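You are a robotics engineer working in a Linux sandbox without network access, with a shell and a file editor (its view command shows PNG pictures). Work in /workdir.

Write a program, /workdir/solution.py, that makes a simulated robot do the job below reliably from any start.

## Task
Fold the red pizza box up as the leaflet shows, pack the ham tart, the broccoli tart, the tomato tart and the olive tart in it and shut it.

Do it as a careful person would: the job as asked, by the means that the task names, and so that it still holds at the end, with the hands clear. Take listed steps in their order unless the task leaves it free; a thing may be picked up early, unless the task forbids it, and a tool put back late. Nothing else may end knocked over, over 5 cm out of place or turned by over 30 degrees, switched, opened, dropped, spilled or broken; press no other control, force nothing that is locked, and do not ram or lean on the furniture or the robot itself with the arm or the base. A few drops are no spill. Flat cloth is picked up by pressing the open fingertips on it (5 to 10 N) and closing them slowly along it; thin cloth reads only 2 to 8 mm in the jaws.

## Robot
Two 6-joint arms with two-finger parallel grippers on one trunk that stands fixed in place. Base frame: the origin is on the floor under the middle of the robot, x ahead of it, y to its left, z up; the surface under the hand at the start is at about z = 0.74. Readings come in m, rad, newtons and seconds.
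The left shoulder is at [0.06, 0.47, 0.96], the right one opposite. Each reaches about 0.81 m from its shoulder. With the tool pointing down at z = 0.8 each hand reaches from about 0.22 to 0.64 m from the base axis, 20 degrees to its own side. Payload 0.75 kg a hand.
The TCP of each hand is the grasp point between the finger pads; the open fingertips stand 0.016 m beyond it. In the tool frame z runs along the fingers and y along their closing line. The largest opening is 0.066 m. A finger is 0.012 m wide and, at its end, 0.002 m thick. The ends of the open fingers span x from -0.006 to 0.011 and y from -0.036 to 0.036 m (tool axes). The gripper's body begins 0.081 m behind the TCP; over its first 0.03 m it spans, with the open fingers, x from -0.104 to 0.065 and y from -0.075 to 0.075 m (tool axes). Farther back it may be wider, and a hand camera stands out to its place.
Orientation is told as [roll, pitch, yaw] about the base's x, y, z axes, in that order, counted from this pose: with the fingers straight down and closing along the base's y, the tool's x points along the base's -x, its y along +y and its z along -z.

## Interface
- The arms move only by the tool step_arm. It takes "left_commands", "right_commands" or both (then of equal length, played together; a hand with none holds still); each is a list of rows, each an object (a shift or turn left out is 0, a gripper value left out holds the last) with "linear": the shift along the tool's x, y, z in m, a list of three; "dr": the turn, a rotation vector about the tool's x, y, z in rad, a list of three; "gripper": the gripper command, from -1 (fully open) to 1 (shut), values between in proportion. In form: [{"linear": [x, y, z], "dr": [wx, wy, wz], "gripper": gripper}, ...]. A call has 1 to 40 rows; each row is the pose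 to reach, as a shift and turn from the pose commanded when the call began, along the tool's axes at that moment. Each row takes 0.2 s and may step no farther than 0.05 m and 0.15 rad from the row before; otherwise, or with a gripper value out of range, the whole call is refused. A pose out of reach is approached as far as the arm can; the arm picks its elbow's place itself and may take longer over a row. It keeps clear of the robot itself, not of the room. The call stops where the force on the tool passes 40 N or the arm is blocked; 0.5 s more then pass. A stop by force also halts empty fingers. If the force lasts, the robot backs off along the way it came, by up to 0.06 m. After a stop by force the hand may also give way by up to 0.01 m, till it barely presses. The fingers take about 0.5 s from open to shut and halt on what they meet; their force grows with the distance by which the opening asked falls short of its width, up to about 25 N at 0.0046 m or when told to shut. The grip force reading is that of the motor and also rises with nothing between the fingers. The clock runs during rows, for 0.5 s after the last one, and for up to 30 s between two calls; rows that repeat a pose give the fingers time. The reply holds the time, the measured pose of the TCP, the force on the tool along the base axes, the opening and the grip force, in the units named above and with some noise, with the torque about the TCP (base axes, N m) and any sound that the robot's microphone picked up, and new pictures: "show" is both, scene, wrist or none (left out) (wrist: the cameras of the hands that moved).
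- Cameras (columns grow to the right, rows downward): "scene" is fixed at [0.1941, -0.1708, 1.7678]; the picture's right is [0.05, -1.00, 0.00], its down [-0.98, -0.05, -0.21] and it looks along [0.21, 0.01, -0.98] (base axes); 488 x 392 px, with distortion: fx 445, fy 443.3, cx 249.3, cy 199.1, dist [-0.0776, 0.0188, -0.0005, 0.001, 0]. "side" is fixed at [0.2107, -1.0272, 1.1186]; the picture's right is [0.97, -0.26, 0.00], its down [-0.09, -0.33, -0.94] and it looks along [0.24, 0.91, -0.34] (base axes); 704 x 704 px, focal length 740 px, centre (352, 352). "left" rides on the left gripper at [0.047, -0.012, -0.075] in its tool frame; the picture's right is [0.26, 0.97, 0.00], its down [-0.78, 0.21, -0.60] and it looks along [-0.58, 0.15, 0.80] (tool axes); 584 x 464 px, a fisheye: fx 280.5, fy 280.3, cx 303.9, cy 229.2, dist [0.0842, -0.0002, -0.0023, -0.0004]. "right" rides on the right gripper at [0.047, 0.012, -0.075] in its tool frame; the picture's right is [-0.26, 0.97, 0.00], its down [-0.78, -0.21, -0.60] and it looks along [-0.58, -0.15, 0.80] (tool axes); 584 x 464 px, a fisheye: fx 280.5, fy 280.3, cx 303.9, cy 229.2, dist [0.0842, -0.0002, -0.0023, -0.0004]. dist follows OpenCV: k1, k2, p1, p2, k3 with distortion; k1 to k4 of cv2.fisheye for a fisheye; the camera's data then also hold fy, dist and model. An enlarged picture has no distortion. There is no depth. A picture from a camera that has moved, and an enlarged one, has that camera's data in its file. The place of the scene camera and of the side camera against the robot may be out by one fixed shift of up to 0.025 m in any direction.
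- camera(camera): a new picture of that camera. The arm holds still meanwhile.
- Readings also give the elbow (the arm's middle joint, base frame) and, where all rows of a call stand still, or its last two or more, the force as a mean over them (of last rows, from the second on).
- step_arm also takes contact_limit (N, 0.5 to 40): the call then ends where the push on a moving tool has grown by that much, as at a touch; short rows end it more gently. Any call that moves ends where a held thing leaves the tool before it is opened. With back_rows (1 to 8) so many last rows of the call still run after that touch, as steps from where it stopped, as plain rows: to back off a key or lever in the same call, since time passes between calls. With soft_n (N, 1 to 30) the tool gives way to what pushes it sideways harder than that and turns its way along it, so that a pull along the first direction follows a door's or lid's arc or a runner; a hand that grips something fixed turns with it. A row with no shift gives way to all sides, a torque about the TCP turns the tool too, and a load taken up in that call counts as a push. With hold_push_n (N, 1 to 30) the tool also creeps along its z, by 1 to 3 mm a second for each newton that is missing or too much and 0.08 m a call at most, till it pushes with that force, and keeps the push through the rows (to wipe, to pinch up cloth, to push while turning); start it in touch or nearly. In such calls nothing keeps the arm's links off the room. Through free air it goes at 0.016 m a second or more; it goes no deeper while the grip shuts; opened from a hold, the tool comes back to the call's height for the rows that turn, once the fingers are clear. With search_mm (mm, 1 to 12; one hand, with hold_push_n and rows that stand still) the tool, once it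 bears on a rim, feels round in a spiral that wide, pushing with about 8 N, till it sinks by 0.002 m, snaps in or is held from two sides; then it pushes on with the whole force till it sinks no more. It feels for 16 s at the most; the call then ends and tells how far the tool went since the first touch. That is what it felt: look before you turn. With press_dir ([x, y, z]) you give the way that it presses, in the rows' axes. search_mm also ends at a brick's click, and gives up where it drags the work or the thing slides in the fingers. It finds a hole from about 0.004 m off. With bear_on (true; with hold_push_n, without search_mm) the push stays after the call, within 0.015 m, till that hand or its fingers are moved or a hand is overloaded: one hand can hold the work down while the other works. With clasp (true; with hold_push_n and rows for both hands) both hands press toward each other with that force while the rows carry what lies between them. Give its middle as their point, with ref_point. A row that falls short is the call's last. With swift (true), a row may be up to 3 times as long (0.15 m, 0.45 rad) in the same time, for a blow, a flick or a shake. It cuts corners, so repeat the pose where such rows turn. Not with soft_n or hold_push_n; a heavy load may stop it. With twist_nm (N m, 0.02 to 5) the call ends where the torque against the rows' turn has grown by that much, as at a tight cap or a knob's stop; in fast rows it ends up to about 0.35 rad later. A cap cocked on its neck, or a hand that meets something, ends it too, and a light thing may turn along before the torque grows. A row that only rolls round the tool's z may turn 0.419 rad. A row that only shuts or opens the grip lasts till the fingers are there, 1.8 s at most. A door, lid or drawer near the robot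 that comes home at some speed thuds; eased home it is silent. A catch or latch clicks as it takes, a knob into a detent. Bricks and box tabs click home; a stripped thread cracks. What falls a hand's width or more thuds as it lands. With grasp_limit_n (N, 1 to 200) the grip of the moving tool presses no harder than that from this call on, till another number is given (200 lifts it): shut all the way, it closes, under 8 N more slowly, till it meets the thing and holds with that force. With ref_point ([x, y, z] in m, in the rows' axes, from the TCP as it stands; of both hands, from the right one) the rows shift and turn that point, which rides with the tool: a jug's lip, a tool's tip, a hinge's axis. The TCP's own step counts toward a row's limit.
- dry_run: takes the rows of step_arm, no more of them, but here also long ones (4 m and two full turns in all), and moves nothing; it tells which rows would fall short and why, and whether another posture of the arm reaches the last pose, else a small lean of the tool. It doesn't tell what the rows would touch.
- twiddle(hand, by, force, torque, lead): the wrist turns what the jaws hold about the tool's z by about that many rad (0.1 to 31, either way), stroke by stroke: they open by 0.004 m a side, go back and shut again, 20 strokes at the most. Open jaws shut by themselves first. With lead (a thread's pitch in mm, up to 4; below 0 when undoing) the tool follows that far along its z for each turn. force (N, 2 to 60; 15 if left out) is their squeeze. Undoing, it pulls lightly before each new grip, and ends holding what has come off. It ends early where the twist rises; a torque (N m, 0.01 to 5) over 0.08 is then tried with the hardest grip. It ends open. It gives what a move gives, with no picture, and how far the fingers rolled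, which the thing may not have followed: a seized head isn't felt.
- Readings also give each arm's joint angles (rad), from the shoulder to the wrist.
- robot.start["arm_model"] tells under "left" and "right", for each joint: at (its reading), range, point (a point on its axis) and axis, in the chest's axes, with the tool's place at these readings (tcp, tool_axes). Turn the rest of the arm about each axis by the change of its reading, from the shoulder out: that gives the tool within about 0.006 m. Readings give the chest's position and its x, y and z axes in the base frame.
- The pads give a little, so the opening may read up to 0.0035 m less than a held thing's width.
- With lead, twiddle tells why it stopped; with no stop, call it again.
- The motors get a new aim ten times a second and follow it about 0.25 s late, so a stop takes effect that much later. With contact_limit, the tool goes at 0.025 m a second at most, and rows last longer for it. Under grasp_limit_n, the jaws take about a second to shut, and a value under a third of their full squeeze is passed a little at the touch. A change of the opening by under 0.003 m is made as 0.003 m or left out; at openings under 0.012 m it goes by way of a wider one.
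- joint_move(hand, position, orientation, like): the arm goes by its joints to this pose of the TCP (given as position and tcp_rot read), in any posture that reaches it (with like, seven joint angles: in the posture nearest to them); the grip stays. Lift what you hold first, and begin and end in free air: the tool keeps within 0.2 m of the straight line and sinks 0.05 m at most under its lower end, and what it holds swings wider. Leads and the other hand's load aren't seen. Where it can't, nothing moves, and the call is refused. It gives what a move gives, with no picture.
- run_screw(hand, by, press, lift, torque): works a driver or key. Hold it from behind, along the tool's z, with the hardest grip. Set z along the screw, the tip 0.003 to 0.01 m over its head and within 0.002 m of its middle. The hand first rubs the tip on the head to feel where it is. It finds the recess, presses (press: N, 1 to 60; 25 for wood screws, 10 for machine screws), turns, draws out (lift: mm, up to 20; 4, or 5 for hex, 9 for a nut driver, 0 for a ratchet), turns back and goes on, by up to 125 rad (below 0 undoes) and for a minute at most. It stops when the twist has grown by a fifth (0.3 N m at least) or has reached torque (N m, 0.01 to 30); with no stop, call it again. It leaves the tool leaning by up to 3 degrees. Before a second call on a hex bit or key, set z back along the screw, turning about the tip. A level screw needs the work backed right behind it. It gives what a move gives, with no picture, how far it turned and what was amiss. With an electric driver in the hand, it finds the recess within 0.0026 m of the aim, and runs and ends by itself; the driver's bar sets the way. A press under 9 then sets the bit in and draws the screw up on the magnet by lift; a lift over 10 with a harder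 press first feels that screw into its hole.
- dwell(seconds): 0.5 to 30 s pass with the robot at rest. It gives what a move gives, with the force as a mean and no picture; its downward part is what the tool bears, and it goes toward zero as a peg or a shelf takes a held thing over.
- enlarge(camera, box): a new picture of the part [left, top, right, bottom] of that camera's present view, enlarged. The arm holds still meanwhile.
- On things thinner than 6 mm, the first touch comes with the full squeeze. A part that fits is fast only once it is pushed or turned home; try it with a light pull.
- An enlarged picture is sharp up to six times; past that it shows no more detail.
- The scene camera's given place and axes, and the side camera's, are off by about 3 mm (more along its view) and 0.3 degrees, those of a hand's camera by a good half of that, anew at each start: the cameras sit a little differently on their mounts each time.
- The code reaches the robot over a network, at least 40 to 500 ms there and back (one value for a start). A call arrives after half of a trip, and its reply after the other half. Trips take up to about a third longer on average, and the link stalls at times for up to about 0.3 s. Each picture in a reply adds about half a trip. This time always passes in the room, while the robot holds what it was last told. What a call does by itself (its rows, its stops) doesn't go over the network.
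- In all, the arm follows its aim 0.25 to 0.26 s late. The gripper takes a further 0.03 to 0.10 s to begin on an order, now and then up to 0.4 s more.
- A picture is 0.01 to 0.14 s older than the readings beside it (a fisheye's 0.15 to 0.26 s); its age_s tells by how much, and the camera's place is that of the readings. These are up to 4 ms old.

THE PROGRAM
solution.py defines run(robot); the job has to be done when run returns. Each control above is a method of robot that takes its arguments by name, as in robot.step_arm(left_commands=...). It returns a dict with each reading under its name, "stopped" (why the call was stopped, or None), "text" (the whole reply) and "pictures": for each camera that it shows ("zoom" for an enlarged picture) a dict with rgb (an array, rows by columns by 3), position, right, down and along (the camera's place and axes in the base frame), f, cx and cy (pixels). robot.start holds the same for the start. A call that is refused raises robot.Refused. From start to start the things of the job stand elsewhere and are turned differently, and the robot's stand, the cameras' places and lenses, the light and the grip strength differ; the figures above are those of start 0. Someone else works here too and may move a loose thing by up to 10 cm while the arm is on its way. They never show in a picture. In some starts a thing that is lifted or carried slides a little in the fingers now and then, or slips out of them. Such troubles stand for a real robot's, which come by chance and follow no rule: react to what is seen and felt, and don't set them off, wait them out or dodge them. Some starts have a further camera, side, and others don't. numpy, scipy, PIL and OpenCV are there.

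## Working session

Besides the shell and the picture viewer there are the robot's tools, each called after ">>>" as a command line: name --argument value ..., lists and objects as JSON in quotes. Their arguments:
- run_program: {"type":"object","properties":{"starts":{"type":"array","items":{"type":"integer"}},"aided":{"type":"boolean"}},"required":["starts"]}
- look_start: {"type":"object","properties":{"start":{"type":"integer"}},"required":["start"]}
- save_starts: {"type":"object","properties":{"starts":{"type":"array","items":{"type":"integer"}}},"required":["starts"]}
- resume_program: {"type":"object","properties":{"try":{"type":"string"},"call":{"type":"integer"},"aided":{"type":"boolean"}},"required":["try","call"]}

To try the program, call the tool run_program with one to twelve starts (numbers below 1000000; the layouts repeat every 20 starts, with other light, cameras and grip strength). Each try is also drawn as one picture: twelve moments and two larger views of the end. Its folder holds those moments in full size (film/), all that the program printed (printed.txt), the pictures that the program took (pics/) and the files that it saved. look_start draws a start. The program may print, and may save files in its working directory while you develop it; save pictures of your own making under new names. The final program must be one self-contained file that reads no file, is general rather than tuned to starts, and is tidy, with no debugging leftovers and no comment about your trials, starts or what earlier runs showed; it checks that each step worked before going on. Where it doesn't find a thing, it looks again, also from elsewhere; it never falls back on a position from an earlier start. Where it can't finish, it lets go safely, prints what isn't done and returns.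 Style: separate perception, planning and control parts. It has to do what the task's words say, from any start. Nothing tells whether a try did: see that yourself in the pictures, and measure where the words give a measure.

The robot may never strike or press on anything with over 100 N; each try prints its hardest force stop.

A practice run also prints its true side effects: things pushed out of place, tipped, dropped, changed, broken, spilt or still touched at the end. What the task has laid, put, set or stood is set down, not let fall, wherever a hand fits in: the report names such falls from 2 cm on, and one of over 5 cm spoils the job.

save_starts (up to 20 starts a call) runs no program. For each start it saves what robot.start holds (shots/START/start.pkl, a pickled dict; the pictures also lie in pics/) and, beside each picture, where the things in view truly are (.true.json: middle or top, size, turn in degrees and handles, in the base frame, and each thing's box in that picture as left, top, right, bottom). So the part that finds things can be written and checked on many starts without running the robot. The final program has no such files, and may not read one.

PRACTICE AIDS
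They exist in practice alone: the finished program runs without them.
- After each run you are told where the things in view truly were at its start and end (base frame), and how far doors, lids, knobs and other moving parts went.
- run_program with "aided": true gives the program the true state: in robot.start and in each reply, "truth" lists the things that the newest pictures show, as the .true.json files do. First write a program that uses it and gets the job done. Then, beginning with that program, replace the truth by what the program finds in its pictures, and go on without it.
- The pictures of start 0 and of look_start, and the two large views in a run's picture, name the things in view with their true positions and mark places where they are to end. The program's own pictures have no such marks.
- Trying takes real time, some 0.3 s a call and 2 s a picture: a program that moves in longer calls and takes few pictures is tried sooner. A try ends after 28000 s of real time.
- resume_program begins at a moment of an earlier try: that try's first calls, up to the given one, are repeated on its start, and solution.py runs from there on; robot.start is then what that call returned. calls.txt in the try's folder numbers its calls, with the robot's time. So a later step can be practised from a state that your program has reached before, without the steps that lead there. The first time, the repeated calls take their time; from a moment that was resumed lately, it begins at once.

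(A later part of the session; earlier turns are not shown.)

```bash
cd /workdir && cat dev/a_geo.py dev/b_box.py dev/c_see.py
```

```text
from copy import copy
from dataclasses import dataclass, field, replace

import cv2
import numpy as np
from scipy.ndimage import map_coordinates
from scipy.optimize import least_squares
from scipy.spatial.transform import Rotation

# ---------------------------------------------------------------------------
# Geometry
# ---------------------------------------------------------------------------

MM = 0.001
X, Y, Z = np.eye(3)
rad, deg = np.radians, np.degrees
TOOL_DOWN = np.diag([-1.0, 1.0, -1.0])
OPEN = 66 * MM


def vec(*values):
    return np.array(values, float)


def unit(v):
    return v / np.linalg.norm(v)


def rot(rotvec):
    return Rotation.from_rotvec(rotvec).as_matrix()


def rotvec(matrix):
    return Rotation.from_matrix(matrix).as_rotvec()


def rot_x(a):
    c, s = np.cos(a), np.sin(a)
    return np.array([[1, 0, 0], [0, c, -s], [0, s, c]])


def rot_y(a):
    c, s = np.cos(a), np.sin(a)
    return np.array([[c, 0, s], [0, 1, 0], [-s, 0, c]])


def rot_z(a):
    c, s = np.cos(a), np.sin(a)
    return np.array([[c, -s, 0], [s, c, 0], [0, 0, 1]])


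def wrap(angle):
    return (angle + np.pi) % (2 * np.pi) - np.pi


def tool_axes(along, closing):
    """Tool orientation with the fingers along one direction, closing along another."""
    z = unit(along)
    y = unit(closing - z * (closing @ z))
    return np.stack([np.cross(y, z), y, z], axis=1)


class Failure(Exception):
    """A step of the job could not be done."""


@dataclass
class Way:
    """A true tool pose, with the opening asked and the force and torque to exert there."""

    p: np.ndarray
    R: np.ndarray
    width: float = OPEN
    force: np.ndarray = field(default_factory=lambda: np.zeros(3))
    torque: np.ndarray = field(default_factory=lambda: np.zeros(3))

    def toward(self, other, t):
        def mix(a, b):
            return a + (b - a) * t

        R = self.R @ rot(rotvec(self.R.T @ other.R) * t)
        return Way(mix(self.p, other.p), R, mix(self.width, other.width),
                   mix(self.force, other.force), mix(self.torque, other.torque))

    def shifted(self, by, **changes):
        return replace(self, p=self.p + by, **changes)


class Kinematics:
    """Joint angles to tool pose and back, for one arm."""

    UPPER, OFFSET, FORE, HAND = 0.3, 0.06, 0.3, 0.2
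    LOW = vec(-3.054, -1.815, 0.035, -3.054, -1.8326, -3.054)
    HIGH = vec(3.054, 1.2217, 3.1067, 3.054, 2.199, 3.054)
    FLANGE = np.array([[0, 0, 1], [0, 1, 0], [-1, 0, 0.0]])

    def __init__(self, side):
        left = side == "left"
        self.shoulder = vec(0.06, 0.47 if left else -0.47, 0.96)
        self.sign = vec(-1, 1, 1, -1, 1, -1) if left else np.ones(6)

    def chain(self, q):
        """Tool position and axes, then each joint's axis and a point on it."""
        q = q * self.sign
        waist = rot_z(q[0])
        upper = waist @ rot_y(q[1])
        fore = upper @ rot_y(q[2] - np.pi / 2)
        rolled = fore @ rot_x(q[3])
        hand = rolled @ rot_y(q[4]) @ rot_x(q[5])
        elbow = self.shoulder + upper @ vec(self.OFFSET, 0, self.UPPER)
        wrist = elbow + fore[:, 0] * self.FORE
        axes = np.array([Z, waist[:, 1], waist[:, 1], fore[:, 0], rolled[:, 1], hand[:, 0]])
        points = np.array([self.shoulder, self.shoulder, elbow, wrist, wrist, wrist])
        return wrist + hand[:, 0] * self.HAND, hand @ self.FLANGE, axes * self.sign[:, None], points

    def forward(self, q):
        return self.chain(q)[:2]

    def inverse(self, p, R):
        """Joint angles with the elbow up and the wrist bent down, or None if too far."""
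        w = p - R[:, 2] * self.HAND - self.shoulder
        reach, span = np.hypot(w[0], w[1]), np.linalg.norm(w)
        a, b = np.hypot(self.OFFSET, self.UPPER), self.FORE
        if not 0.1 < span < a + b:
            return None
        bend = np.arctan2(self.OFFSET, self.UPPER)
        q0 = np.arctan2(w[1], w[0])
        q1 = np.arctan2(reach, w[2]) - np.arccos((a * a + span * span - b * b) / (2 * a * span)) - bend
        q2 = np.pi - np.arccos((a * a + b * b - span * span) / (2 * a * b)) + bend
        m = (rot_z(q0) @ rot_y(q1 + q2 - np.pi / 2)).T @ R @ self.FLANGE.T
        q3 = np.arctan2(m[1, 0], -m[2, 0])
        q4 = np.arccos(np.clip(m[0, 0], -1, 1))
        q5 = np.arctan2(m[0, 1], m[0, 2])
        return vec(q0, q1, q2, q3, q4, q5) * self.sign

    def margin(self, q):
        """How far (rad) a posture is from the joints' ends and from a straight wrist or elbow."""
        if q is None:
            return -1.0
        q = q * self.sign
        return min((q - self.LOW).min(), (self.HIGH - q).min(), q[4] - 0.2, q[2] - 0.35)


# ---------------------------------------------------------------------------
# The box: its die-cut shape, and where its panels are once creases are bent
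# ---------------------------------------------------------------------------

TABLE = 0.74
CARD = 3 * MM


@dataclass
class Panel:
    """A panel of the flat blank: x toward the left side, y toward the front wall."""

    parent: str
    hinge: np.ndarray
    out: np.ndarray
    corners: np.ndarray

    @property
    def length(self):
        return ((self.corners - self.hinge) @ self.out).max()

    def depth(self, points):
        """How far points of the blank's plane lie inside the (convex) panel."""
        a = self.corners[:, :2]
        side = np.roll(a, -1, axis=0) - a
        inward = np.stack([-side[:, 1], side[:, 0]], axis=1) / np.linalg.norm(side, axis=1)[:, None]
        return (points[:, :2] @ inward.T - (a * inward).sum(1)).min(1)


def die_cut():
    panels = {}

    def add(name, parent, hinge, out, corners):
        corners = np.array([(*c, 0) for c in corners]) * MM
        if np.cross(corners[1] - corners[0], corners[2] - corners[1])[2] < 0:
            corners = corners[::-1]
        panels[name] = Panel(parent, vec(*hinge, 0) * MM, vec(*out, 0), corners)

    def strip(name, parent, y0, x0, y1, x1):
        add(name, parent, (0, y0), (0, np.sign(y1 - y0)), [(x0, y0), (x1, y1), (-x1, y1), (-x0, y0)])

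    strip("base", "", -91.6, 86.5, 91.6, 86.5)
    strip("front wall", "base", 91.6, 88, 144.7, 88)
    strip("wall top", "front wall", 144.7, 84.4, 151.5, 84.4)
    strip("inner wall", "wall top", 151.5, 84.4, 202.6, 81.2)
    strip("back wall", "base", -91.6, 88, -145, 88)
    strip("lid", "back wall", -145, 82, -317.5, 82)
    strip("flap", "lid", -317.5, 76, -361.5, 65.5)
    side = [(86.5, -88.3), (139.7, -88.3), (139.7, 88.3), (86.5, 88.3)]
    ear = [(90.1, 88.3), (137.8, 88.3), (137.8, 128.1), (127.9, 148.3), (90.1, 148.3)]
    wing = [(82, -151), (91, -152.5), (103, -160), (115, -177), (126.5, -200), (126.5, -293), (82, -310)]
    for hand, sx in (("left", 1), ("right", -1)):
        add(f"{hand} side", "base", (sx * 86.5, 0), (sx, 0), [(sx * x, y) for x, y in side])
        add(f"{hand} wing", "lid", (sx * 82, -246), (sx, 0), [(sx * x, y) for x, y in wing])
        for end, sy in (("front", 1), ("back", -1)):
            add(f"{hand} {end} ear", f"{hand} side", (sx * 114, sy * 88.3), (0, sy),
                [(sx * x, sy * y) for x, y in ear])
    return panels


PANELS = die_cut()
NAMES = list(PANELS)
TAB_SPAN, SLOT_SPAN = (32 * MM, 65 * MM), (83.1 * MM, 87.7 * MM)


def cut_edges(step=4 * MM):
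    """Points along the blank's cut edges, their outward normals and their panels' numbers."""
    rows = []

    def add(name, a, b):
        length = np.linalg.norm(b - a)
        normal = np.cross((b - a) / length, Z)
        for s in np.arange(3 * MM, length - 2.5 * MM, step):
            point = a + (b - a) * s / length
            tab = name == "inner wall" and normal[1] > 0.9 and \
                TAB_SPAN[0] - 3 * MM < abs(point[0]) < TAB_SPAN[1] + 3 * MM
            beyond = (point + normal * 0.5 * MM)[None]
            joined = any(other != name and p.depth(beyond)[0] > 0 for other, p in PANELS.items())
            if not tab and not joined:
                rows.append((point, normal, NAMES.index(name)))

    for name, panel in PANELS.items():
        for a, b in zip(panel.corners, np.roll(panel.corners, -1, axis=0)):
            add(name, a, b)
    for low, high in (TAB_SPAN, (-TAB_SPAN[1], -TAB_SPAN[0])):
        add("base", vec(high, SLOT_SPAN[0], 0), vec(low, SLOT_SPAN[0], 0))
        add("base", vec(low, SLOT_SPAN[1], 0), vec(high, SLOT_SPAN[1], 0))
    return [np.array(column) for column in zip(*rows)]


EDGE_POINTS, EDGE_NORMALS, EDGE_PANELS = cut_edges()


def carried_by(name):
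    """The panel and all that hang on it."""
    return [name] + [n for child, p in PANELS.items() if p.parent == name for n in carried_by(child)]


@dataclass
class Box:
    """Where the middle of the base lies (on its underside), and each crease's angle."""

    p: np.ndarray
    heading: float
    angles: dict = field(default_factory=lambda: dict.fromkeys(NAMES[1:], 0.0))

    @property
    def R(self):
        return rot_z(self.heading)

    def at(self, x, y, z=0.0):
        return self.p + self.R @ vec(x, y, z)

    def bent(self, **angles):
        return replace(self, angles={**self.angles, **angles})

    def frames(self):
        """For each panel, the shift and turn that take it from the flat blank to its place."""
        frames = {"base": (self.p + Z * CARD / 2, self.R)}
        for name in NAMES[1:]:
            panel = PANELS[name]
            p, R = frames[panel.parent]
            a = self.angles[name]
            bent = R @ (rot_x(a * panel.out[1]) if panel.out[1] else rot_y(-a * panel.out[0]))
            frames[name] = (p + (R - bent) @ panel.hinge, bent)
        return [np.array(column) for column in zip(*frames.values())]

    def place(self, points, panels):
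        """World positions of points of the flat blank that lie on the numbered panels."""
        p, R = self.frames()
        return p[panels] + np.einsum("nij,nj->ni", R[panels], points)

    def point(self, name, x, y, z=0.0):
        return self.place(vec(x, y, z)[None], [NAMES.index(name)])[0]

    def outlines(self):
        return [p + panel.corners @ R.T for p, R, panel in zip(*self.frames(), PANELS.values())]

    def hides(self, eye, points, panels):
        """Which points are hidden from the eye by another panel."""
        hidden = np.zeros(len(points), bool)
        for number, (p, R, panel) in enumerate(zip(*self.frames(), PANELS.values())):
            start, ends = (eye - p) @ R, (points - p) @ R
            behind = (ends[:, 2] * np.sign(start[2]) < 0) & (panels != number)
            t = start[2] / np.where(behind, start[2] - ends[:, 2], 1.0)
            hidden |= behind & (panel.depth(start + (ends - start) * t[:, None]) > -2.5 * MM)
        return hidden


# ---------------------------------------------------------------------------
# Perception
# ---------------------------------------------------------------------------


class View:
    """A picture, the camera's lens and pose, and how red each pixel is."""

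    FINGER = np.array([(x, y, z) for z, xs, ys in ((19, (-7, 10), (-2, 4)), (-62, (-26, 25), (5, 44)))
                       for x in xs for y in ys]) * MM

    def __init__(self, picture):
        self.lens, self.rgb = picture, np.asarray(picture["rgb"])
        self.p = np.array(picture["position"], float)
        u, _, vt = np.linalg.svd(np.stack([picture[k] for k in ("right", "down", "along")], axis=1))
        self.R = u @ vt
        self.pivot = self.p
        self.log = np.log(cv2.GaussianBlur(self.rgb.astype(np.float32), (0, 0), 0.7) + 8)
        self.red = self.log @ np.float32([1, -2, 1])
        self.yellow = self.log @ np.float32([0, 1, -1])
        self.clear = np.ones(self.red.shape, np.uint8)

    def mask_hand(self, p, R, width):
        """Leave out the fingers of the hand that carries the camera, and the lens's dark rim."""
        rows, columns = np.indices(self.clear.shape)
        self.clear[np.hypot(columns - self.lens["cx"], rows - self.lens["cy"]) > 1.15 * self.lens["f"]] = 0
        t = np.linspace(0, 1, 9)[:, None, None, None]
        for sign in (1, -1):
            corners = (self.FINGER + Y * width / 2) * (1, sign, 1)
            chords = (corners[:, None] * t + corners * (1 - t)).reshape(-1, 3)
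            hull = cv2.convexHull(self.project(p + chords @ R.T).astype(np.int32))
            cv2.fillConvexPoly(self.clear, hull, 0)

    def pixels(self, local):
        lens, x, y, z = self.lens, local[..., 0], local[..., 1], local[..., 2]
        if lens.get("model") == "fisheye":
            r = np.hypot(x, y) + 1e-12
            t = np.arctan2(r, z)
            scale = t * np.polyval([*lens["dist"][::-1], 1], np.minimum(t, 1.5) ** 2) / r
            x, y = x * scale, y * scale
        else:
            z = np.maximum(z, 1e-3)
            x, y = x / z, y / z
            if lens.get("dist") is not None:
                k1, k2, p1, p2, k3 = lens["dist"]
                r2 = np.minimum(x * x + y * y, 1.5)
                scale = 1 + r2 * (k1 + r2 * (k2 + r2 * k3))
                x, y = (x * scale + 2 * p1 * x * y + p2 * (r2 + 2 * x * x),
                        y * scale + 2 * p2 * x * y + p1 * (r2 + 2 * y * y))
        return np.stack([lens["f"] * x + lens["cx"], lens.get("fy", lens["f"]) * y + lens["cy"]], axis=-1)

    def project(self, points):
        return self.pixels((points - self.p) @ self.R)

    def sample(self, image, pixels, outside=0.0):
        return map_coordinates(image, [pixels[..., 1], pixels[..., 0]], order=1, cval=outside, output=float)

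    def sees(self, pixels):
        return self.sample(self.clear, pixels) > 0.99


@dataclass
class Edges:
    """Points on the box's cut edges, with where and which way round they show in a picture."""

    points: np.ndarray
    panels: np.ndarray
    pixels: np.ndarray
    normals: np.ndarray

    def __getitem__(self, which):
        return Edges(self.points[which], self.panels[which], self.pixels[which], self.normals[which])

    def __len__(self):
        return len(self.points)

    def misfit(self, view, box, p, R):
        """Distance in pixels from each edge as seen to the box as a camera at p, R would see it."""
        local = (box.place(self.points, self.panels) - p) @ R
        return ((view.pixels(local) - self.pixels) * self.normals).sum(1)


def expected_edges(view, box, names=NAMES):
    """The rims of the red faces that are turned toward the camera and in plain sight."""
    chosen = np.isin(EDGE_PANELS, [NAMES.index(name) for name in names])
    flat, out, panels = EDGE_POINTS[chosen], EDGE_NORMALS[chosen], EDGE_PANELS[chosen]
    sight = view.p - box.place(flat, panels)
    facing = (sight * box.frames()[1][panels, :, 2]).sum(1) / np.linalg.norm(sight, axis=1)
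    flat = flat + np.outer(np.sign(facing), Z * CARD / 2)
    points = box.place(flat, panels)
    pixels = view.project(points)
    along = view.project(box.place(flat + np.cross(Z, out) * MM, panels)) - pixels
    normals = along[:, ::-1] * (1, -1) / np.linalg.norm(along, axis=1)[:, None]
    across = ((view.project(box.place(flat + out * MM, panels)) - pixels) * normals).sum(1)
    normals *= np.sign(across)[:, None]
    plain = view.sees(pixels) & ~box.hides(view.p, points, panels) & (np.abs(facing) > 0.07)
    return Edges(flat, panels, pixels, normals)[plain]


def red_steps(view, edges, reach):
    """How sharply the red falls off at each half pixel within reach of the expected edges."""
    offsets = np.arange(-reach - 2.5, reach + 2.51, 0.5)
    lines = edges.pixels[:, None] + edges.normals[:, None] * offsets[:, None]
    red = np.where(view.sees(lines), view.sample(view.red, lines), np.nan)
    smooth = (red[:, :-2] + red[:, 1:-1] + red[:, 2:]) / 3
    steps = np.where(smooth[:, :-6] > 0.4, smooth[:, :-6] - smooth[:, 6:], 0.0)
    return offsets[4:-4], np.nan_to_num(steps)


def measured_edges(view, edges, reach):
    """Those expected edges that show within reach, moved to where they do."""
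    offsets, steps = red_steps(view, edges, reach)
    rows = np.arange(len(edges))
    peak = (steps[:, 1:-1] >= steps[:, :-2]) & (steps[:, 1:-1] > steps[:, 2:])
    nearness = 1 - 0.4 * np.abs(offsets[1:-1]) / reach
    best = (np.minimum(steps[:, 1:-1], 0.6) * peak * nearness).argmax(1) + 1
    before, top, after = (steps[rows, best + k] for k in (-1, 0, 1))
    shift = offsets[best] + 0.25 * (before - after) / np.minimum(before - 2 * top + after, -1e-6)
    found = (top > 0.2) & peak[rows, best - 1]
    return replace(edges, pixels=edges.pixels + edges.normals * shift[:, None])[found]


def robust_solve(misfit, start, spread, scale, rounds=3):
    """Gauss-Newton on pixel misfits, heeding outliers little; each unknown is drawn toward 0."""
    x = start.copy()
    for _ in range(rounds):
        r = misfit(x)
        J = np.stack([(misfit(x + 1e-6 * e) - r) / 1e-6 for e in np.eye(len(x))], axis=1)
        weight = 0.25 / (1 + (r / scale) ** 2) ** 2
        information = J.T @ (J * weight[:, None]) + np.diag(spread ** -2.0)
        x -= np.linalg.solve(information, J.T @ (r * weight) + x / spread ** 2)
    return x, np.sqrt(np.diag(np.linalg.inv(information)))


@dataclass
class Sighting:
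    """The box as fitted to a picture."""

    box: Box
    edges: Edges
    share: float
    doubt: dict


def fit_box(view, box, reaches, loose=(), slack=1.0, names=NAMES):
    """Fit the box's place and its creases' angles to the edges in a picture.

    The loose creases may be at any angle, the others near the known one. Slack
    scales how far the camera's height and lean are distrusted.
    """
    creases = [name for name in NAMES[1:] if name in loose or abs(box.angles[name]) > 0.01]
    spread = vec(0.03, 0.03, 1.5 * MM * slack, 0.2, rad(0.4) * slack, rad(0.4) * slack,
                 *(rad(30 if name in loose else 1.5) for name in creases))

    def state(x):
        angles = {name: box.angles[name] + change for name, change in zip(creases, x[6:])}
        lean = rot_x(x[4]) @ rot_y(x[5])
        return (Box(box.p + x[:3], box.heading + x[3], {**box.angles, **angles}),
                view.pivot + lean @ (view.p - view.pivot), lean @ view.R)

    x, leaned = np.zeros(len(spread)), copy(view)
    for reach in reaches:
        fitted, leaned.p, leaned.R = state(x)
        expected = expected_edges(leaned, fitted, names)
        edges = measured_edges(view, expected, reach)
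        x, doubt = robust_solve(lambda x: edges.misfit(view, *state(x)), x, spread, max(1.0, reach / 2))
    edges = edges[np.abs(edges.misfit(view, *state(x))) < 1.2]
    return Sighting(state(x)[0], edges, len(edges) / max(len(expected), 60),
                    {"place": np.hypot(*doubt[:2]), **dict(zip(creases, doubt[6:]))})


def scan_creases(view, box, names, low, high):
    """The box with these creases at the common angle at which their panels' edges show best."""
    def score(angle):
        edges = expected_edges(view, box.bent(**dict.fromkeys(names, angle)), carried_by(names[0]))
        steps = red_steps(view, edges, 1.5)[1].max(1)
        return np.clip(steps, 0, 0.5).sum() / (len(edges) + 8)

    best = max(np.arange(low, high, rad(2) / len(names)), key=score)
    return box.bent(**dict.fromkeys(names, best))


def search_box(view, box, headings, radius):
    """The box moved to where, within radius of its place, its red shape fits the picture best."""
    cell, half = 4 * MM, 100
    count = int(radius / cell) + half
    dx, dy = np.meshgrid(*[np.arange(-count, count + 1) * cell] * 2)
    pixels = view.project(np.stack([box.p[0] + dx, box.p[1] + dy, np.full_like(dx, TABLE)], axis=-1))
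    seen = view.sees(pixels)
    red = np.clip((view.sample(view.red - np.median(view.red), pixels) - 0.3) / 0.25, 0, 1) * seen
    inside, beside = np.float32(red - 0.35 * seen), np.float32(red)
    best = (-np.inf, box)
    for heading in headings:
        shape = np.zeros((2 * half + 1, 2 * half + 1), np.float32)
        for outline in replace(box, heading=heading).outlines():
            rays = outline - view.p
            shadow = view.p + rays * ((TABLE - view.p[2]) / np.minimum(rays[:, 2:], -0.02))
            cv2.fillConvexPoly(shape, np.round((shadow - box.p)[:, :2] / cell + half).astype(np.int32), 1)
        rim = cv2.dilate(shape, np.ones((9, 9))) - shape
        score = cv2.matchTemplate(inside, shape, cv2.TM_CCORR) - 2 * cv2.matchTemplate(beside, rim, cv2.TM_CCORR)
        _, top, _, place = cv2.minMaxLoc(score)
        if top > best[0]:
            shift = (vec(*place, 0) - (count - half) * (X + Y)) * cell
            best = (top, replace(box, p=box.p + shift, heading=heading))
    return best[1]


@dataclass
class Shot:
    """A wrist picture of the flat blank, for calibrating the arm that took it."""

    q: np.ndarray
    view: View
    edges: Edges


def calibrate(arm, shots, box, box_known):
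    """Find the arm's joint offsets and its camera's seat; returns the box and the misfit in pixels."""
    shift, place = (6 * MM, 1e-5) if box_known else (2 * MM, 0.03)
    spread = vec(*[0.05] * 6, *[shift] * 3, *[2 * MM] * 3, *[0.004] * 3, place, place, 3 * place)

    def apply(x):
        arm.offset, arm.shift, arm.seat = x[:6], x[6:9], x[9:15]
        return replace(box, p=box.p + vec(*x[15:17], 0), heading=box.heading + x[17])

    def misfit(x):
        moved = apply(x)
        return np.concatenate([s.edges.misfit(s.view, moved, *arm.camera(s.q)) for s in shots])

    x = np.zeros(len(spread))
    for scale in (40, 6, 2):
        x, _ = robust_solve(misfit, x, spread, scale)
    error = np.median(np.abs(misfit(x)))
    return apply(x), error


TART_RADIUS, TART_HEIGHT, SLATE = 27 * MM, 22 * MM, 8 * MM
TART_TOP = TABLE + TART_HEIGHT + SLATE / 2
TOPPINGS = {"ham": (-0.1, -0.7, 0.7), "broccoli": (-0.7, -0.35, -0.6),
            "tomato": (-0.1, -0.85, -0.5), "olive": (-0.67, -0.67, -0.3)}


@dataclass
class Tart:
    """The middle of a tart's top, its topping, and how clearly it showed (0 to 1)."""

    top: np.ndarray
    name: str
    clarity: float


def ring(count):
    angles = np.arange(count) * 2 * np.pi / count
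    return np.stack([np.cos(angles), np.sin(angles), np.zeros(count)], axis=1)


def disc(radius, step):
    x, y = np.meshgrid(*[np.arange(-radius, radius + step / 2, step)] * 2)
    return np.stack([x, y, np.zeros_like(x)], axis=-1)[np.hypot(x, y) <= radius]


def yellow_discs(view):
    """Places within the arms' reach where a patch of a tart's size is yellower than all round it."""
    cell = 2 * MM
    x, y = np.meshgrid(np.arange(0.16, 0.76, cell), np.arange(-0.46, 0.44, cell))
    grid = np.stack([x, y, np.full_like(x, TART_TOP)], axis=-1)
    pixels = view.project(grid)
    yellow = cv2.GaussianBlur(view.sample(view.yellow, pixels), (0, 0), 1)
    inner, outer = (np.where(view.sees(pixels), image, np.nan) for image in (cv2.dilate(yellow, None), yellow))

    def at(image, offset):
        return np.roll(image, -np.round(offset[1::-1] / cell).astype(int), axis=(0, 1))

    score = np.mean([np.nan_to_num(np.clip(at(inner, 19 * MM * d) - at(outer, 33 * MM * d), -0.1, 0.2))
                     for d in ring(16)], axis=0)
    score = cv2.GaussianBlur(score, (0, 0), 2)
    return grid[(score == cv2.dilate(score, np.ones((31, 31)))) & (score > 0.08)]


def fit_tart(view, guess):
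    """Fit a circle, which may lean, to the crust's rim; then tell the topping by its colour against the filling."""
    def state(x):
        return vec(guess[0], guess[1], TART_TOP) + x[:3], rot_x(x[3]) @ rot_y(x[4])

    def misfit(x):
        top, R = state(x)
        hits = view.p + rays * ((top - view.p) @ R[:, 2] / (rays @ R[:, 2]))[:, None]
        return (np.linalg.norm(hits - top, axis=1) - TART_RADIUS) / MM

    x, spokes = np.zeros(5), ring(60)
    for reach in (10, 6, 4):
        top, R = state(x)
        radii = TART_RADIUS + np.arange(-reach - 2, reach + 2.1, 0.5) * MM
        points = top + (spokes[:, None] * radii[:, None]) @ R.T
        pixels = view.project(points)
        yellow = np.where(view.sees(pixels), view.sample(view.yellow, pixels), np.nan)
        steps = np.nan_to_num(sum(yellow[:, k:k - 8] - yellow[:, k + 5:len(radii) + k - 3] for k in range(4)) / 4)
        found = steps.max(1) > 0.08
        rays = points[np.arange(len(spokes)), steps.argmax(1) + 4][found] - view.p
        x, _ = robust_solve(misfit, x, vec(0.02, 0.02, 3 * MM, 0.15, 0.15), reach / 2.5)
    top, R = state(x)
    pixels = view.project(top + disc(17 * MM, MM) @ R.T)
    colours = np.stack([view.sample(view.log[..., k], pixels) for k in range(3)], axis=1)
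    colours -= np.median(colours[colours[:, 1] >= np.percentile(colours[:, 1], 70)], axis=0)
    strength = np.linalg.norm(colours, axis=1)
    topping = colours[strength >= np.percentile(strength, 85)].mean(0)
    name = max(TOPPINGS, key=lambda name: topping @ unit(vec(*TOPPINGS[name])))
    clarity = (np.abs(misfit(x)) < 2).sum() / len(spokes) * min(1.0, np.linalg.norm(topping) / 0.2)
    tart = Tart(top, name, clarity)
    tart.topping = topping
    return tart


def see_tarts(view):
    """The tarts in a picture, the clearest first."""
    tarts = [fit_tart(view, guess) for guess in yellow_discs(view)]
    return sorted((tart for tart in tarts if tart.clarity > 0.5), key=lambda tart: -tart.clarity)


def bareness(view, spot):
    """How much the colour varies round a spot of the table: little where nothing lies and no edge runs."""
    pixels = view.project(spot + disc(48 * MM, 4 * MM))
    if not view.sees(pixels).all():
        return np.inf
    return np.ptp(np.percentile(view.sample(view.yellow, pixels), (3, 97))) + view.sample(view.red, pixels).max()
```

```bash
cd /workdir && cat dev/e_plan.py
```

```text
# ---------------------------------------------------------------------------
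# Planning
# ---------------------------------------------------------------------------

TIP, TIP_X, TIP_HALF, TIP_THICK = 16 * MM, 2 * MM, 5.5 * MM, 1.6 * MM
FINGER_LEAN = rad(7)
PRESS, PUSH = 20.0, 14.0
HOVER = TABLE + 85 * MM
HAND_OUTLINE = np.array([(-104, 0, -81), (65, 0, -70), (0, 75, -81), (0, -75, -81)]) * MM
FREE_X, FREE_Y = (0.20, 0.62), 0.34


def hand_axes(yaw, lean_x=0.0, lean_y=0.0):
    """Fingers down, turned by yaw; then the fingertips swung toward the base's x and y."""
    return rot_y(-lean_x) @ rot_x(lean_y) @ rot_z(yaw) @ TOOL_DOWN


def finger_points(width):
    """Points along the edges and faces of both fingers, in the tool's axes."""
    tip = np.array([(-5.5, 0, 0), (0, 0, 0), (5.5, 0, 0), (5.5, 2, 0), (0, 2, 0), (-5.5, 2, 0)]) * MM
    root = np.array([(-20, 8.6, -70), (0, 8.6, -70), (20, 8.6, -70), (30, 30, -70), (0, 36, -70), (-30, 30, -70)]) * MM
    t = np.linspace(0, 1, 20)[:, None, None]
    finger = (tip + (root - tip) * t).reshape(-1, 3) + vec(TIP_X, width / 2, TIP)
    return np.concatenate([finger, finger * (1, -1, 1)])


def clearance(box, names, way):
    """How near the fingers pass to these panels as they come straight down to a pose."""
    points = way.p + finger_points(way.width) @ way.R.T
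    points = (points + np.arange(0, 60, 3)[:, None, None] * MM * Z).reshape(-1, 3)
    nearest = np.inf
    for name, p, R in zip(NAMES, *box.frames()):
        if name in names:
            flat = (points - p) @ R
            beside, off = np.maximum(-PANELS[name].depth(flat), 0), np.maximum(np.abs(flat[:, 2]) - CARD / 2, 0)
            nearest = min(nearest, np.hypot(beside, off).min())
    return nearest


def calibration_ways(side, box):
    """Hand poses that show the flat blank from varied postures."""
    middle = box.at(0, -80 * MM)[1]
    front = box.at(0, 200 * MM)[1]
    if side == "right":
        table = [(0.40, middle + 0.16, 0.17, 0, 0, 0), (0.46, middle + 0.10, 0.12, -80, 8, 25),
                 (0.46, middle - 0.02, 0.13, -100, -25, 0), (0.44, middle - 0.13, 0.12, -60, 0, -28),
                 (0.34, middle - 0.10, 0.19, 10, -15, 0), (0.33, middle - 0.02, 0.12, 70, -25, -10),
                 (0.35, middle + 0.09, 0.12, 90, 0, 28), (0.42, middle + 0.12, 0.13, 30, -20, -15)]
    else:
        near = max(front + 0.08, 0.0)
        table = [(0.33, near + 0.04, 0.24, -30, 0, -25), (0.40, near + 0.02, 0.16, -90, 10, -30),
                 (0.30, near - 0.02, 0.14, -130, 0, -20), (0.28, near - 0.05, 0.15, -60, 20, -35),
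                 (0.38, near + 0.02, 0.20, 0, -15, -35), (0.30, near + 0.03, 0.26, -100, 0, -10)]
    return [Way(vec(x, y, TABLE + z), hand_axes(*rad(angles))) for x, y, z, *angles in table]


@dataclass
class Stance:
    """One fingertip stands on the card and holds it down while the other finger works.

    The hand is posed about that anchor: the working finger lies toward out,
    roll leans the hand away from it, and pitch leans it across that line.
    """

    anchor: np.ndarray
    out: np.ndarray
    sign: int = 1
    pitch: float = 0.0

    def axes(self, roll=0.0, yaw=0.0):
        out = rot_z(yaw) @ self.out
        along, closing = out * np.sin(roll) - Z * np.cos(roll), out * np.cos(roll) + Z * np.sin(roll)
        return tool_axes(along, closing * self.sign) @ rot_y(self.pitch * self.sign)

    def foot(self, R, width):
        """From the TCP to the anchor finger's place on the card."""
        corners = [R @ vec(TIP_X + x, -self.sign * (width / 2 + y), TIP)
                   for x in (-TIP_HALF, TIP_HALF) for y in (0, TIP_THICK)]
        return vec(*(R @ vec(TIP_X, -self.sign * (width / 2 + TIP_THICK), TIP))[:2], min(c[2] for c in corners))

    def way(self, width, roll=0.0, yaw=0.0, height=0.0, squeeze=0.0, press=0.0, pull=0.0):
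        R = self.axes(roll, yaw)
        foot = self.foot(R, width)
        force = -Z * press - rot_z(yaw) @ self.out * pull
        return Way(self.anchor + Z * height - foot, R, max(width - squeeze, 0.0), force, np.cross(foot, force))

    def as_felt(self, arm):
        """The same stance about the place where the anchor finger now is."""
        p, R = arm.pose()
        return replace(self, anchor=p + self.foot(R, arm.width))


@dataclass
class Flap:
    """A panel to bend up off the table, in the plane across its crease."""

    name: str
    creases: tuple
    spots: tuple
    deepest: float
    top_roll: float = rad(35)
    lead: float = rad(60)
    away: float = 0.0

    def angle(self, box):
        return sum(box.angles[name] for name in self.creases)

    def bent(self, box, angle):
        """The box with the flap at this angle; of two creases, the one that has given way gives more."""
        weaker = max(self.creases[::-1], key=box.angles.get)
        return box.bent(**{weaker: box.angles[weaker] + angle - self.angle(box)})

    def stance(self, box, inset, spot, sign, pitch):
        panel = PANELS[self.creases[0]]
        flat = panel.hinge - panel.out * (inset + TIP_THICK) + np.abs(np.cross(Z, panel.out)) * spot
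        return Stance(box.at(flat[0], flat[1], CARD), box.R @ panel.out, sign, pitch)

    def section(self, box):
        """Points on the flap's two faces: (outward, up) from the floor at its crease."""
        first = PANELS[self.creases[0]]
        names = [name for name in carried_by(self.creases[0]) if PANELS[name].out @ first.out > 0.5]
        flat = [(PANELS[name].hinge + first.out * s + Z * z, NAMES.index(name)) for name in names
                for s in np.linspace(0, PANELS[name].length, 50) for z in (-CARD / 2, CARD / 2)]
        points = box.place(*map(np.array, zip(*flat))) - box.at(*first.hinge[:2], CARD)
        return points @ np.stack([box.R @ first.out, Z], axis=1)

    def opening(self, box, inset, roll):
        """The opening at which the working finger touches the flap."""
        points = self.section(box) + (inset, 0)
        across, up = points @ vec(np.cos(roll), np.sin(roll)), points @ vec(-np.sin(roll), np.cos(roll))
        return (across - np.maximum(up, 0) * np.tan(FINGER_LEAN))[up > -1.5 * MM].max()

    def widest_inset(self, box, gap):
        """How far inside the crease the anchor can stand with the flap between the open fingers."""
        return max(OPEN - gap - self.opening(box, 0.0, 0.0), 4.5 * MM)

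    def highest_peak(self, inset):
        """Past a moderate angle the fingertip pushes near the crease, and needs a deep inset for leverage."""
        return rad(125) if inset < 0.65 * self.deepest else np.inf


FLAPS = {flap.name: flap for flap in (
    Flap("left side", ("left side",), (0, -0.03, 0.03, -0.06, 0.06), 45 * MM),
    Flap("right side", ("right side",), (0, -0.03, 0.03, -0.06, 0.06), 45 * MM),
    Flap("inner wall", ("wall top", "inner wall"), (0, -0.018, 0.018), 46 * MM),
    Flap("front wall", ("front wall",), (0,), 20 * MM, rad(45), rad(45), rad(12)),
    Flap("left wing", ("left wing",), (0, -0.033, 0.033), 42 * MM),
    Flap("right wing", ("right wing",), (0, -0.033, 0.033), 42 * MM),
    Flap("flap", ("flap",), (0, -0.025, 0.025, -0.05, 0.05), 42 * MM))}


def strain(arm, ways):
    """How ill a path suits the arm: 0 with room for the hand and in all joints, over 100 if out of reach."""
    margin = arm.margin(ways)
    if margin < 0:
        return 100 - margin
    x, y, _ = np.concatenate([way.p + HAND_OUTLINE @ way.R.T for way in ways]).T
    crowding = max(0.0, 3 * (FREE_X[0] - x.min()), x.max() - FREE_X[1], y.max() - FREE_Y)
    return 30 * max(0.0, 0.15 - margin) + 30 * crowding + 0.05 * abs(arm.joints(ways[0])[5] - arm.q[5])


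def best_stance(arm, flap, box):
    """The most upright stance from which the arm can roll that far with room in its joints."""
    def cost(choice):
        stances = [flap.stance(box, inset, *choice) for inset in (5 * MM, flap.deepest)]
        ways = [s.way(50 * MM, r) for s in stances for r in np.linspace(0, flap.top_roll, 4)]
        return strain(arm, ways + [stances[0].way(OPEN, height=0.08)]) + 3 * abs(choice[2]) + 4 * abs(choice[0])

    choices = [(spot, sign, rad(pitch)) for spot in flap.spots for sign in (1, -1)
               for pitch in (0, 8, -8, 15, -15, 22, -22)]
    best = min(choices, key=cost)
    return best, cost(best)


def overfold_path(flap, box, stance, inset, peak):
    """Poses that squeeze and roll a raised flap from one angle to another; and those that let it back."""
    bend, back, start = [], [], flap.angle(box)
    for angle in np.linspace(start, peak, 2 + int((peak - start) / rad(5))):
        roll = np.clip(angle - flap.lead, 0, flap.top_roll)
        width = min(flap.opening(flap.bent(box, angle), inset, roll), OPEN)
        load = np.clip((angle - start) / rad(40), 0, 1)
        over = np.clip((angle - rad(105)) / rad(35), 0, 1)
        way = stance.way(width, roll, squeeze=3 * MM * load, press=PRESS - 6 * over, pull=5 * load)
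        push = -Z * PUSH * over
        tip = way.R @ vec(TIP_X, stance.sign * width / 2, TIP)
        bend.append(replace(way, force=way.force + push, torque=way.torque + np.cross(tip, push)))
        back.append(stance.way(min(width + 3 * MM, OPEN), roll, press=8))
    return bend, back[::-1][1::2]


EAR_ROLL, EAR_RADIUS = rad(5), 44 * MM


def ear_sweep(box, name, sign, peak, room=10 * MM):
    """Plan a pinch that sweeps an ear of an upright side round toward the anchor finger.

    The anchor stands on the floor where the ear is to get to: at the peak angle,
    or as far round as the opening allows. The working fingertip circles the crease.
    Returns the stance, the angle to be reached and the hand's (opening, yaw) on the way.
    """
    panel, angle = PANELS[name], box.angles[name]
    turning = np.cross(panel.out, -X * np.sign(panel.hinge[0]))[2]
    crease = box.at(PANELS[panel.parent].hinge[0], panel.hinge[1], CARD)

    def ray(a):
        return box.R @ rot_z(turning * a) @ panel.out

    for reached in np.arange(min(peak, angle + rad(100)), angle, -rad(4)):
        bearing = reached + rad(2)
        anchor, out = crease + ray(bearing) * EAR_RADIUS, ray(bearing - np.pi / 2)
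        pitch = np.interp(reached, rad((100, 140)), rad((10, -12)))
        stance, steps = Stance(anchor - out * TIP_THICK, out, sign, turning * pitch), []
        for gap in rad(np.arange(4, 150, 3)):
            longest = EAR_RADIUS * np.cos(gap) + np.sqrt(OPEN ** 2 - (EAR_RADIUS * np.sin(gap)) ** 2)
            span = crease + ray(bearing - gap) * min(EAR_RADIUS, longest) - anchor
            width, yaw = np.linalg.norm(span), np.arctan2(np.cross(out, span)[2], out @ span)
            steps.insert(0, (width, yaw))
            if bearing - gap < angle and clearance(box, (name,), stance.way(width, EAR_ROLL, yaw)) > room:
                return stance, reached, steps
    raise Failure(f"there is no room for the fingers at the {name}")


def straighten_path(box, sign, bend):
    """Close on the leaning front wall, so that the inner finger's face opens the inner wall to this bend."""
    out, hook = box.R @ Y, FLAPS["inner wall"]

    def way(t, spare):
        bent = hook.bent(box, hook.angle(box) + (bend - hook.angle(box)) * t)
        bent = bent.bent(**{"front wall": box.angles["front wall"] + rad(20) * t})
        foot = bent.point("front wall", 0, PANELS["front wall"].hinge[1] + 22 * MM, CARD / 2)
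        edge = bent.point("inner wall", 0, PANELS["inner wall"].corners[:, 1].max(), CARD / 2) - foot
        fold = bent.point("wall top", *PANELS["inner wall"].hinge[:2], -CARD / 2) - foot
        R = Stance(foot, out, sign).axes(np.arctan2(-edge @ out, edge[2]) - FINGER_LEAN)
        width = fold @ R[:, 1] * sign + fold @ R[:, 2] * np.tan(FINGER_LEAN) + MM
        return Way(foot - R @ vec(TIP_X, -sign * width / 2, TIP), R, min(width + spare, OPEN), -Z * 2 * t)

    around = way(0, OPEN)
    return ([around.shifted(-around.R[:, 2] * 85 * MM), around, way(0, 0.0)],
            [way(t, -4 * MM) for t in np.linspace(0.1, 1, 10)],
            [way(t, 6 * MM) for t in (0.8, 0.6)] + [way(0.5, OPEN), way(0.5, OPEN).shifted(-way(0.5, OPEN).R[:, 2] * 85 * MM)])


def lock_path(box, sign, lap=18 * MM, drag=0 * MM):
    """One finger tips the inner wall over, which draws the front wall upright; then both close on the two.

    It starts with the finger's back on the wall's edge, and goes a little farther in
    than the walls need, so that friction helps.
    """
    crease, out, hook = box.at(0, PANELS["front wall"].hinge[1]), box.R @ Y, FLAPS["inner wall"]
    end = PANELS["inner wall"].corners[:, 1].max()

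    def way(tip, roll=0.0, width=OPEN, press=0.0, squeeze=0.0):
        R = Stance(crease, out, sign).axes(rad(roll))
        return Way(tip - R @ vec(TIP_X, -sign * width / 2, TIP), R, max(width - squeeze, 0.0), -Z * press)

    def spot(front, top, inner):
        bent = box.bent(**{"front wall": rad(front), "wall top": rad(top), "inner wall": rad(inner)})
        return bent.point("inner wall", 0, end - lap, -CARD / 2) - out * drag

    edge = box.point("inner wall", 0, end, -CARD / 2) + lap * (out * np.cos(rad(30)) - Z * np.sin(rad(30)))
    over = [way(edge + Z * 14 * MM, 35), way(edge + Z * 2 * MM, 35), way(spot(66, 10, 72), 32, press=3),
            way(spot(80, 14, 80), 22, press=5), way(spot(90, 16, 88), 10, press=6), way(spot(90, 16, 104), 0, press=8)]
    wall = crease + out * (CARD / 2 - drag)
    tips = [spot(90, 18, 116), spot(90, 22, 130), wall - out * 14 * MM + Z * 20 * MM]
    down = [way(tip, 0, (wall - tip) @ out, 8, 3 * MM) for tip in tips]
    return over + down + [way(wall - out * 10 * MM + Z * 13 * MM, 0, 10 * MM, 8, OPEN)]


def wall_grip(box, name, sign, width, height=0.0):
    """The fingers astride the middle of an upright wall."""
    panel = PANELS[name]
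    middle = box.point(name, *(panel.hinge + panel.out * 25 * MM))
    return Way(middle + Z * (TIP + height), tool_axes(-Z, box.R @ panel.out * sign), width)


def extent(box):
    """The least and the greatest x and y of the box."""
    corners = np.concatenate(box.outlines())[:, :2]
    return corners.min(0), corners.max(0)


def slide_path(box, x, y, heading, limit):
    """Places of the box on its way to a new one, held back where it would pass the limit in x or y."""
    places = []
    for t in np.linspace(0, 1, 13)[1:]:
        moved = replace(box, p=box.p + (vec(x, y, box.p[2]) - box.p) * t, heading=box.heading + wrap(heading - box.heading) * t)
        places.append(replace(moved, p=moved.p - vec(*np.maximum(extent(moved)[1] - limit, 0), 0)))
    return places


RIM, FRONT_FACE = 56.1 * MM, 93.1 * MM
LID_LEVER, TUCK_WIDTH, TUCK_REACH = 54 * MM, 30 * MM, 14 * MM


def lid_at(box, *angles):
    """The box with its back wall, lid and perhaps flap at these angles in degrees."""
    return box.bent(**dict(zip(("back wall", "lid", "flap"), rad(angles))))


def side_hold(box, width, back_off=0.0, press=0.0, tilt=rad(50)):
    """The fingers, slanting in from the front with the camera below, astride the side nearer to the robot."""
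    R = tool_axes(-box.R @ Y * np.sin(tilt) - Z * np.cos(tilt), box.R @ X)
    spot = box.point("right side", PANELS["right side"].hinge[0] - 44 * MM, 33 * MM)
    foot, force = R @ vec(TIP_X, 0, TIP), -Z * press
    return Way(spot - foot - R[:, 2] * back_off, R, width, force, np.cross(foot, force))


def flap_grip(box, sign, width, back_off=0.0):
    """The fingers astride the lid's flap, along its faces."""
    panel = PANELS["flap"]
    R = box.frames()[1][NAMES.index("flap")]
    out = R @ panel.out
    return Way(box.point("flap", *panel.hinge) + out * (18 * MM + TIP + back_off), tool_axes(-out, R[:, 2] * sign), width)


def lid_push(box, R, foot, width, off, press=0.0, lap=26 * MM):
    """A fingertip on the lid's outer face near the flap, or the finger's flank on the corner between them."""
    axes = box.frames()[1][NAMES.index("lid")]
    spot = box.point("lid", -20 * MM, PANELS["flap"].hinge[1] + lap, -CARD / 2 - off)
    points = finger_points(width)
    flank = (points[points[:, 1] * foot[1] >= 0] - foot) @ R.T @ axes
    return Way(spot - R @ foot - axes[:, 2] * flank[flank[:, 1] > -lap, 2].max(), R, width, -Z * press)


def lid_scoop(box, sign, off=0.0, tilt=rad(50)):
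    """Both fingers, side by side, under the lid's far end."""
    R = tool_axes(box.R @ Y * np.sin(tilt) - Z * np.cos(tilt), box.R @ X * sign)
    return lid_push(box, R, vec(TIP_X, 0, TIP), 50 * MM, off, lap=18 * MM)


def lid_fork(box, sign, tilt, lever, width=0.0, off=0.0, press=0.0):
    """The upper fingertip on the lid, this far from its crease; the other finger is behind and below."""
    R = Stance(box.p, box.R @ Y, sign).axes(tilt)
    normal = box.frames()[1][NAMES.index("lid")][:, 2]
    foot = R @ vec(TIP_X, sign * (width / 2 + MM), TIP)
    spot = box.point("lid", 0, PANELS["lid"].hinge[1] - lever, -CARD / 2 - off)
    return Way(spot - foot, R, width, normal * press, np.cross(foot, normal * press))


def lid_straddle(box, sign, press, push=0.0):
    """One fingertip presses on the lid near its crease, the other backs up the back wall."""
    crease = PANELS["lid"].hinge[1]
    rear = box.point("back wall", 0, crease + 11 * MM, -CARD / 2)
    span = box.point("lid", 0, crease - LID_LEVER, -CARD / 2) - rear
    tilt = min(np.arctan2(span[2], span @ box.R @ Y), rad(60))
    way = lid_fork(box, sign, tilt, LID_LEVER, min(np.linalg.norm(span) - MM, OPEN), press=press)
    force = box.R @ Y * push
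    return replace(way, force=way.force + force, torque=way.torque + np.cross(rear - way.p, force))


def rim_press(box, sign, height=0.0, press=0.0):
    """The shut fingers, slanting in from the front, on the top of the front wall."""
    R = Stance(box.p, -box.R @ Y, sign).axes(rad(52))
    foot, force = R @ vec(TIP_X, -sign * 4 * MM, TIP - 4 * MM), -Z * press
    return Way(box.at(0, FRONT_FACE - 10 * MM, RIM + height) - foot, R, 0.0, force, np.cross(foot, force))


def flap_tuck(box, sign, off=0.0, push=0.0):
    """The upper fingertip on the flap. The lower one meets the front wall when the flap is just inside it."""
    R = Stance(box.p, -box.R @ Y, sign).axes(np.arccos(TUCK_REACH / (TUCK_WIDTH + 2 * MM)))
    spot = box.point("flap", 0, PANELS["flap"].hinge[1] - 31 * MM, -CARD / 2 - off)
    foot, force = R @ vec(TIP_X, sign * (TUCK_WIDTH / 2 + 2 * MM), TIP), -box.R @ Y * push
    return Way(spot - foot, R, TUCK_WIDTH, force, np.cross(foot, force))


TART_PLACES = np.array([(0, -48), (44, -4), (-44, -4), (0, 40)]) * MM


def survey_way(x, y, yaw, lean=0.0):
    return Way(vec(x, y, TABLE + 0.23), hand_axes(rad(yaw), 0.0, rad(lean)))


SURVEYS = [("left", survey_way(0.45, 0.12, -90)), ("left", survey_way(0.47, 0.25, -90)),
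           ("left", survey_way(0.43, 0.04, -90, -15)), ("left", survey_way(0.30, 0.12, 0)),
           ("right", survey_way(0.42, -0.13, 90))]
RELAY_SURVEY = survey_way(0.33, 0.03, -90)
RELAY_SPOTS = [vec(x, y, TABLE) for x in np.arange(0.26, 0.45, 0.02) for y in np.arange(-0.08, 0.11, 0.02)]


def tart_grip(top, yaw, pitch=0.0, width=OPEN):
    """The finger pads beside the rim of a tart whose top is at this point."""
    R = hand_axes(yaw) @ rot_y(pitch)
    return Way(top - R[:, 0] * TIP_X, R, width)


def best_tart_grip(arm, top, others, box, pitches=rad((0, 8, -8, 16, -16, 24, -24, -32, -40))):
    """The yaw and pitch at which the open fingers keep clear of other tarts and of the box; and their cost."""
    near = np.linalg.norm(top - box.p) < 0.25

    def cost(choice):
        way = tart_grip(top, *choice)
        effort = strain(arm, [way, way.shifted(Z * 75 * MM)]) + 4 * abs(choice[1])
        if effort > 100:
            return effort
        points = way.p + finger_points(OPEN) @ way.R.T
        low = points[points[:, 2] < TABLE + 40 * MM, :2]
        gaps = [np.linalg.norm(low - other[:2], axis=1).min() - TART_RADIUS for other in others]
        gaps.append(clearance(box, NAMES[1:], way) if near else np.inf)
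        return effort + 600 * max(0.0, 10 * MM - min(gaps))

    best = min(((yaw, pitch) for yaw in rad(np.arange(-180, 180, 15)) for pitch in pitches), key=cost)
    return best, cost(best)
```

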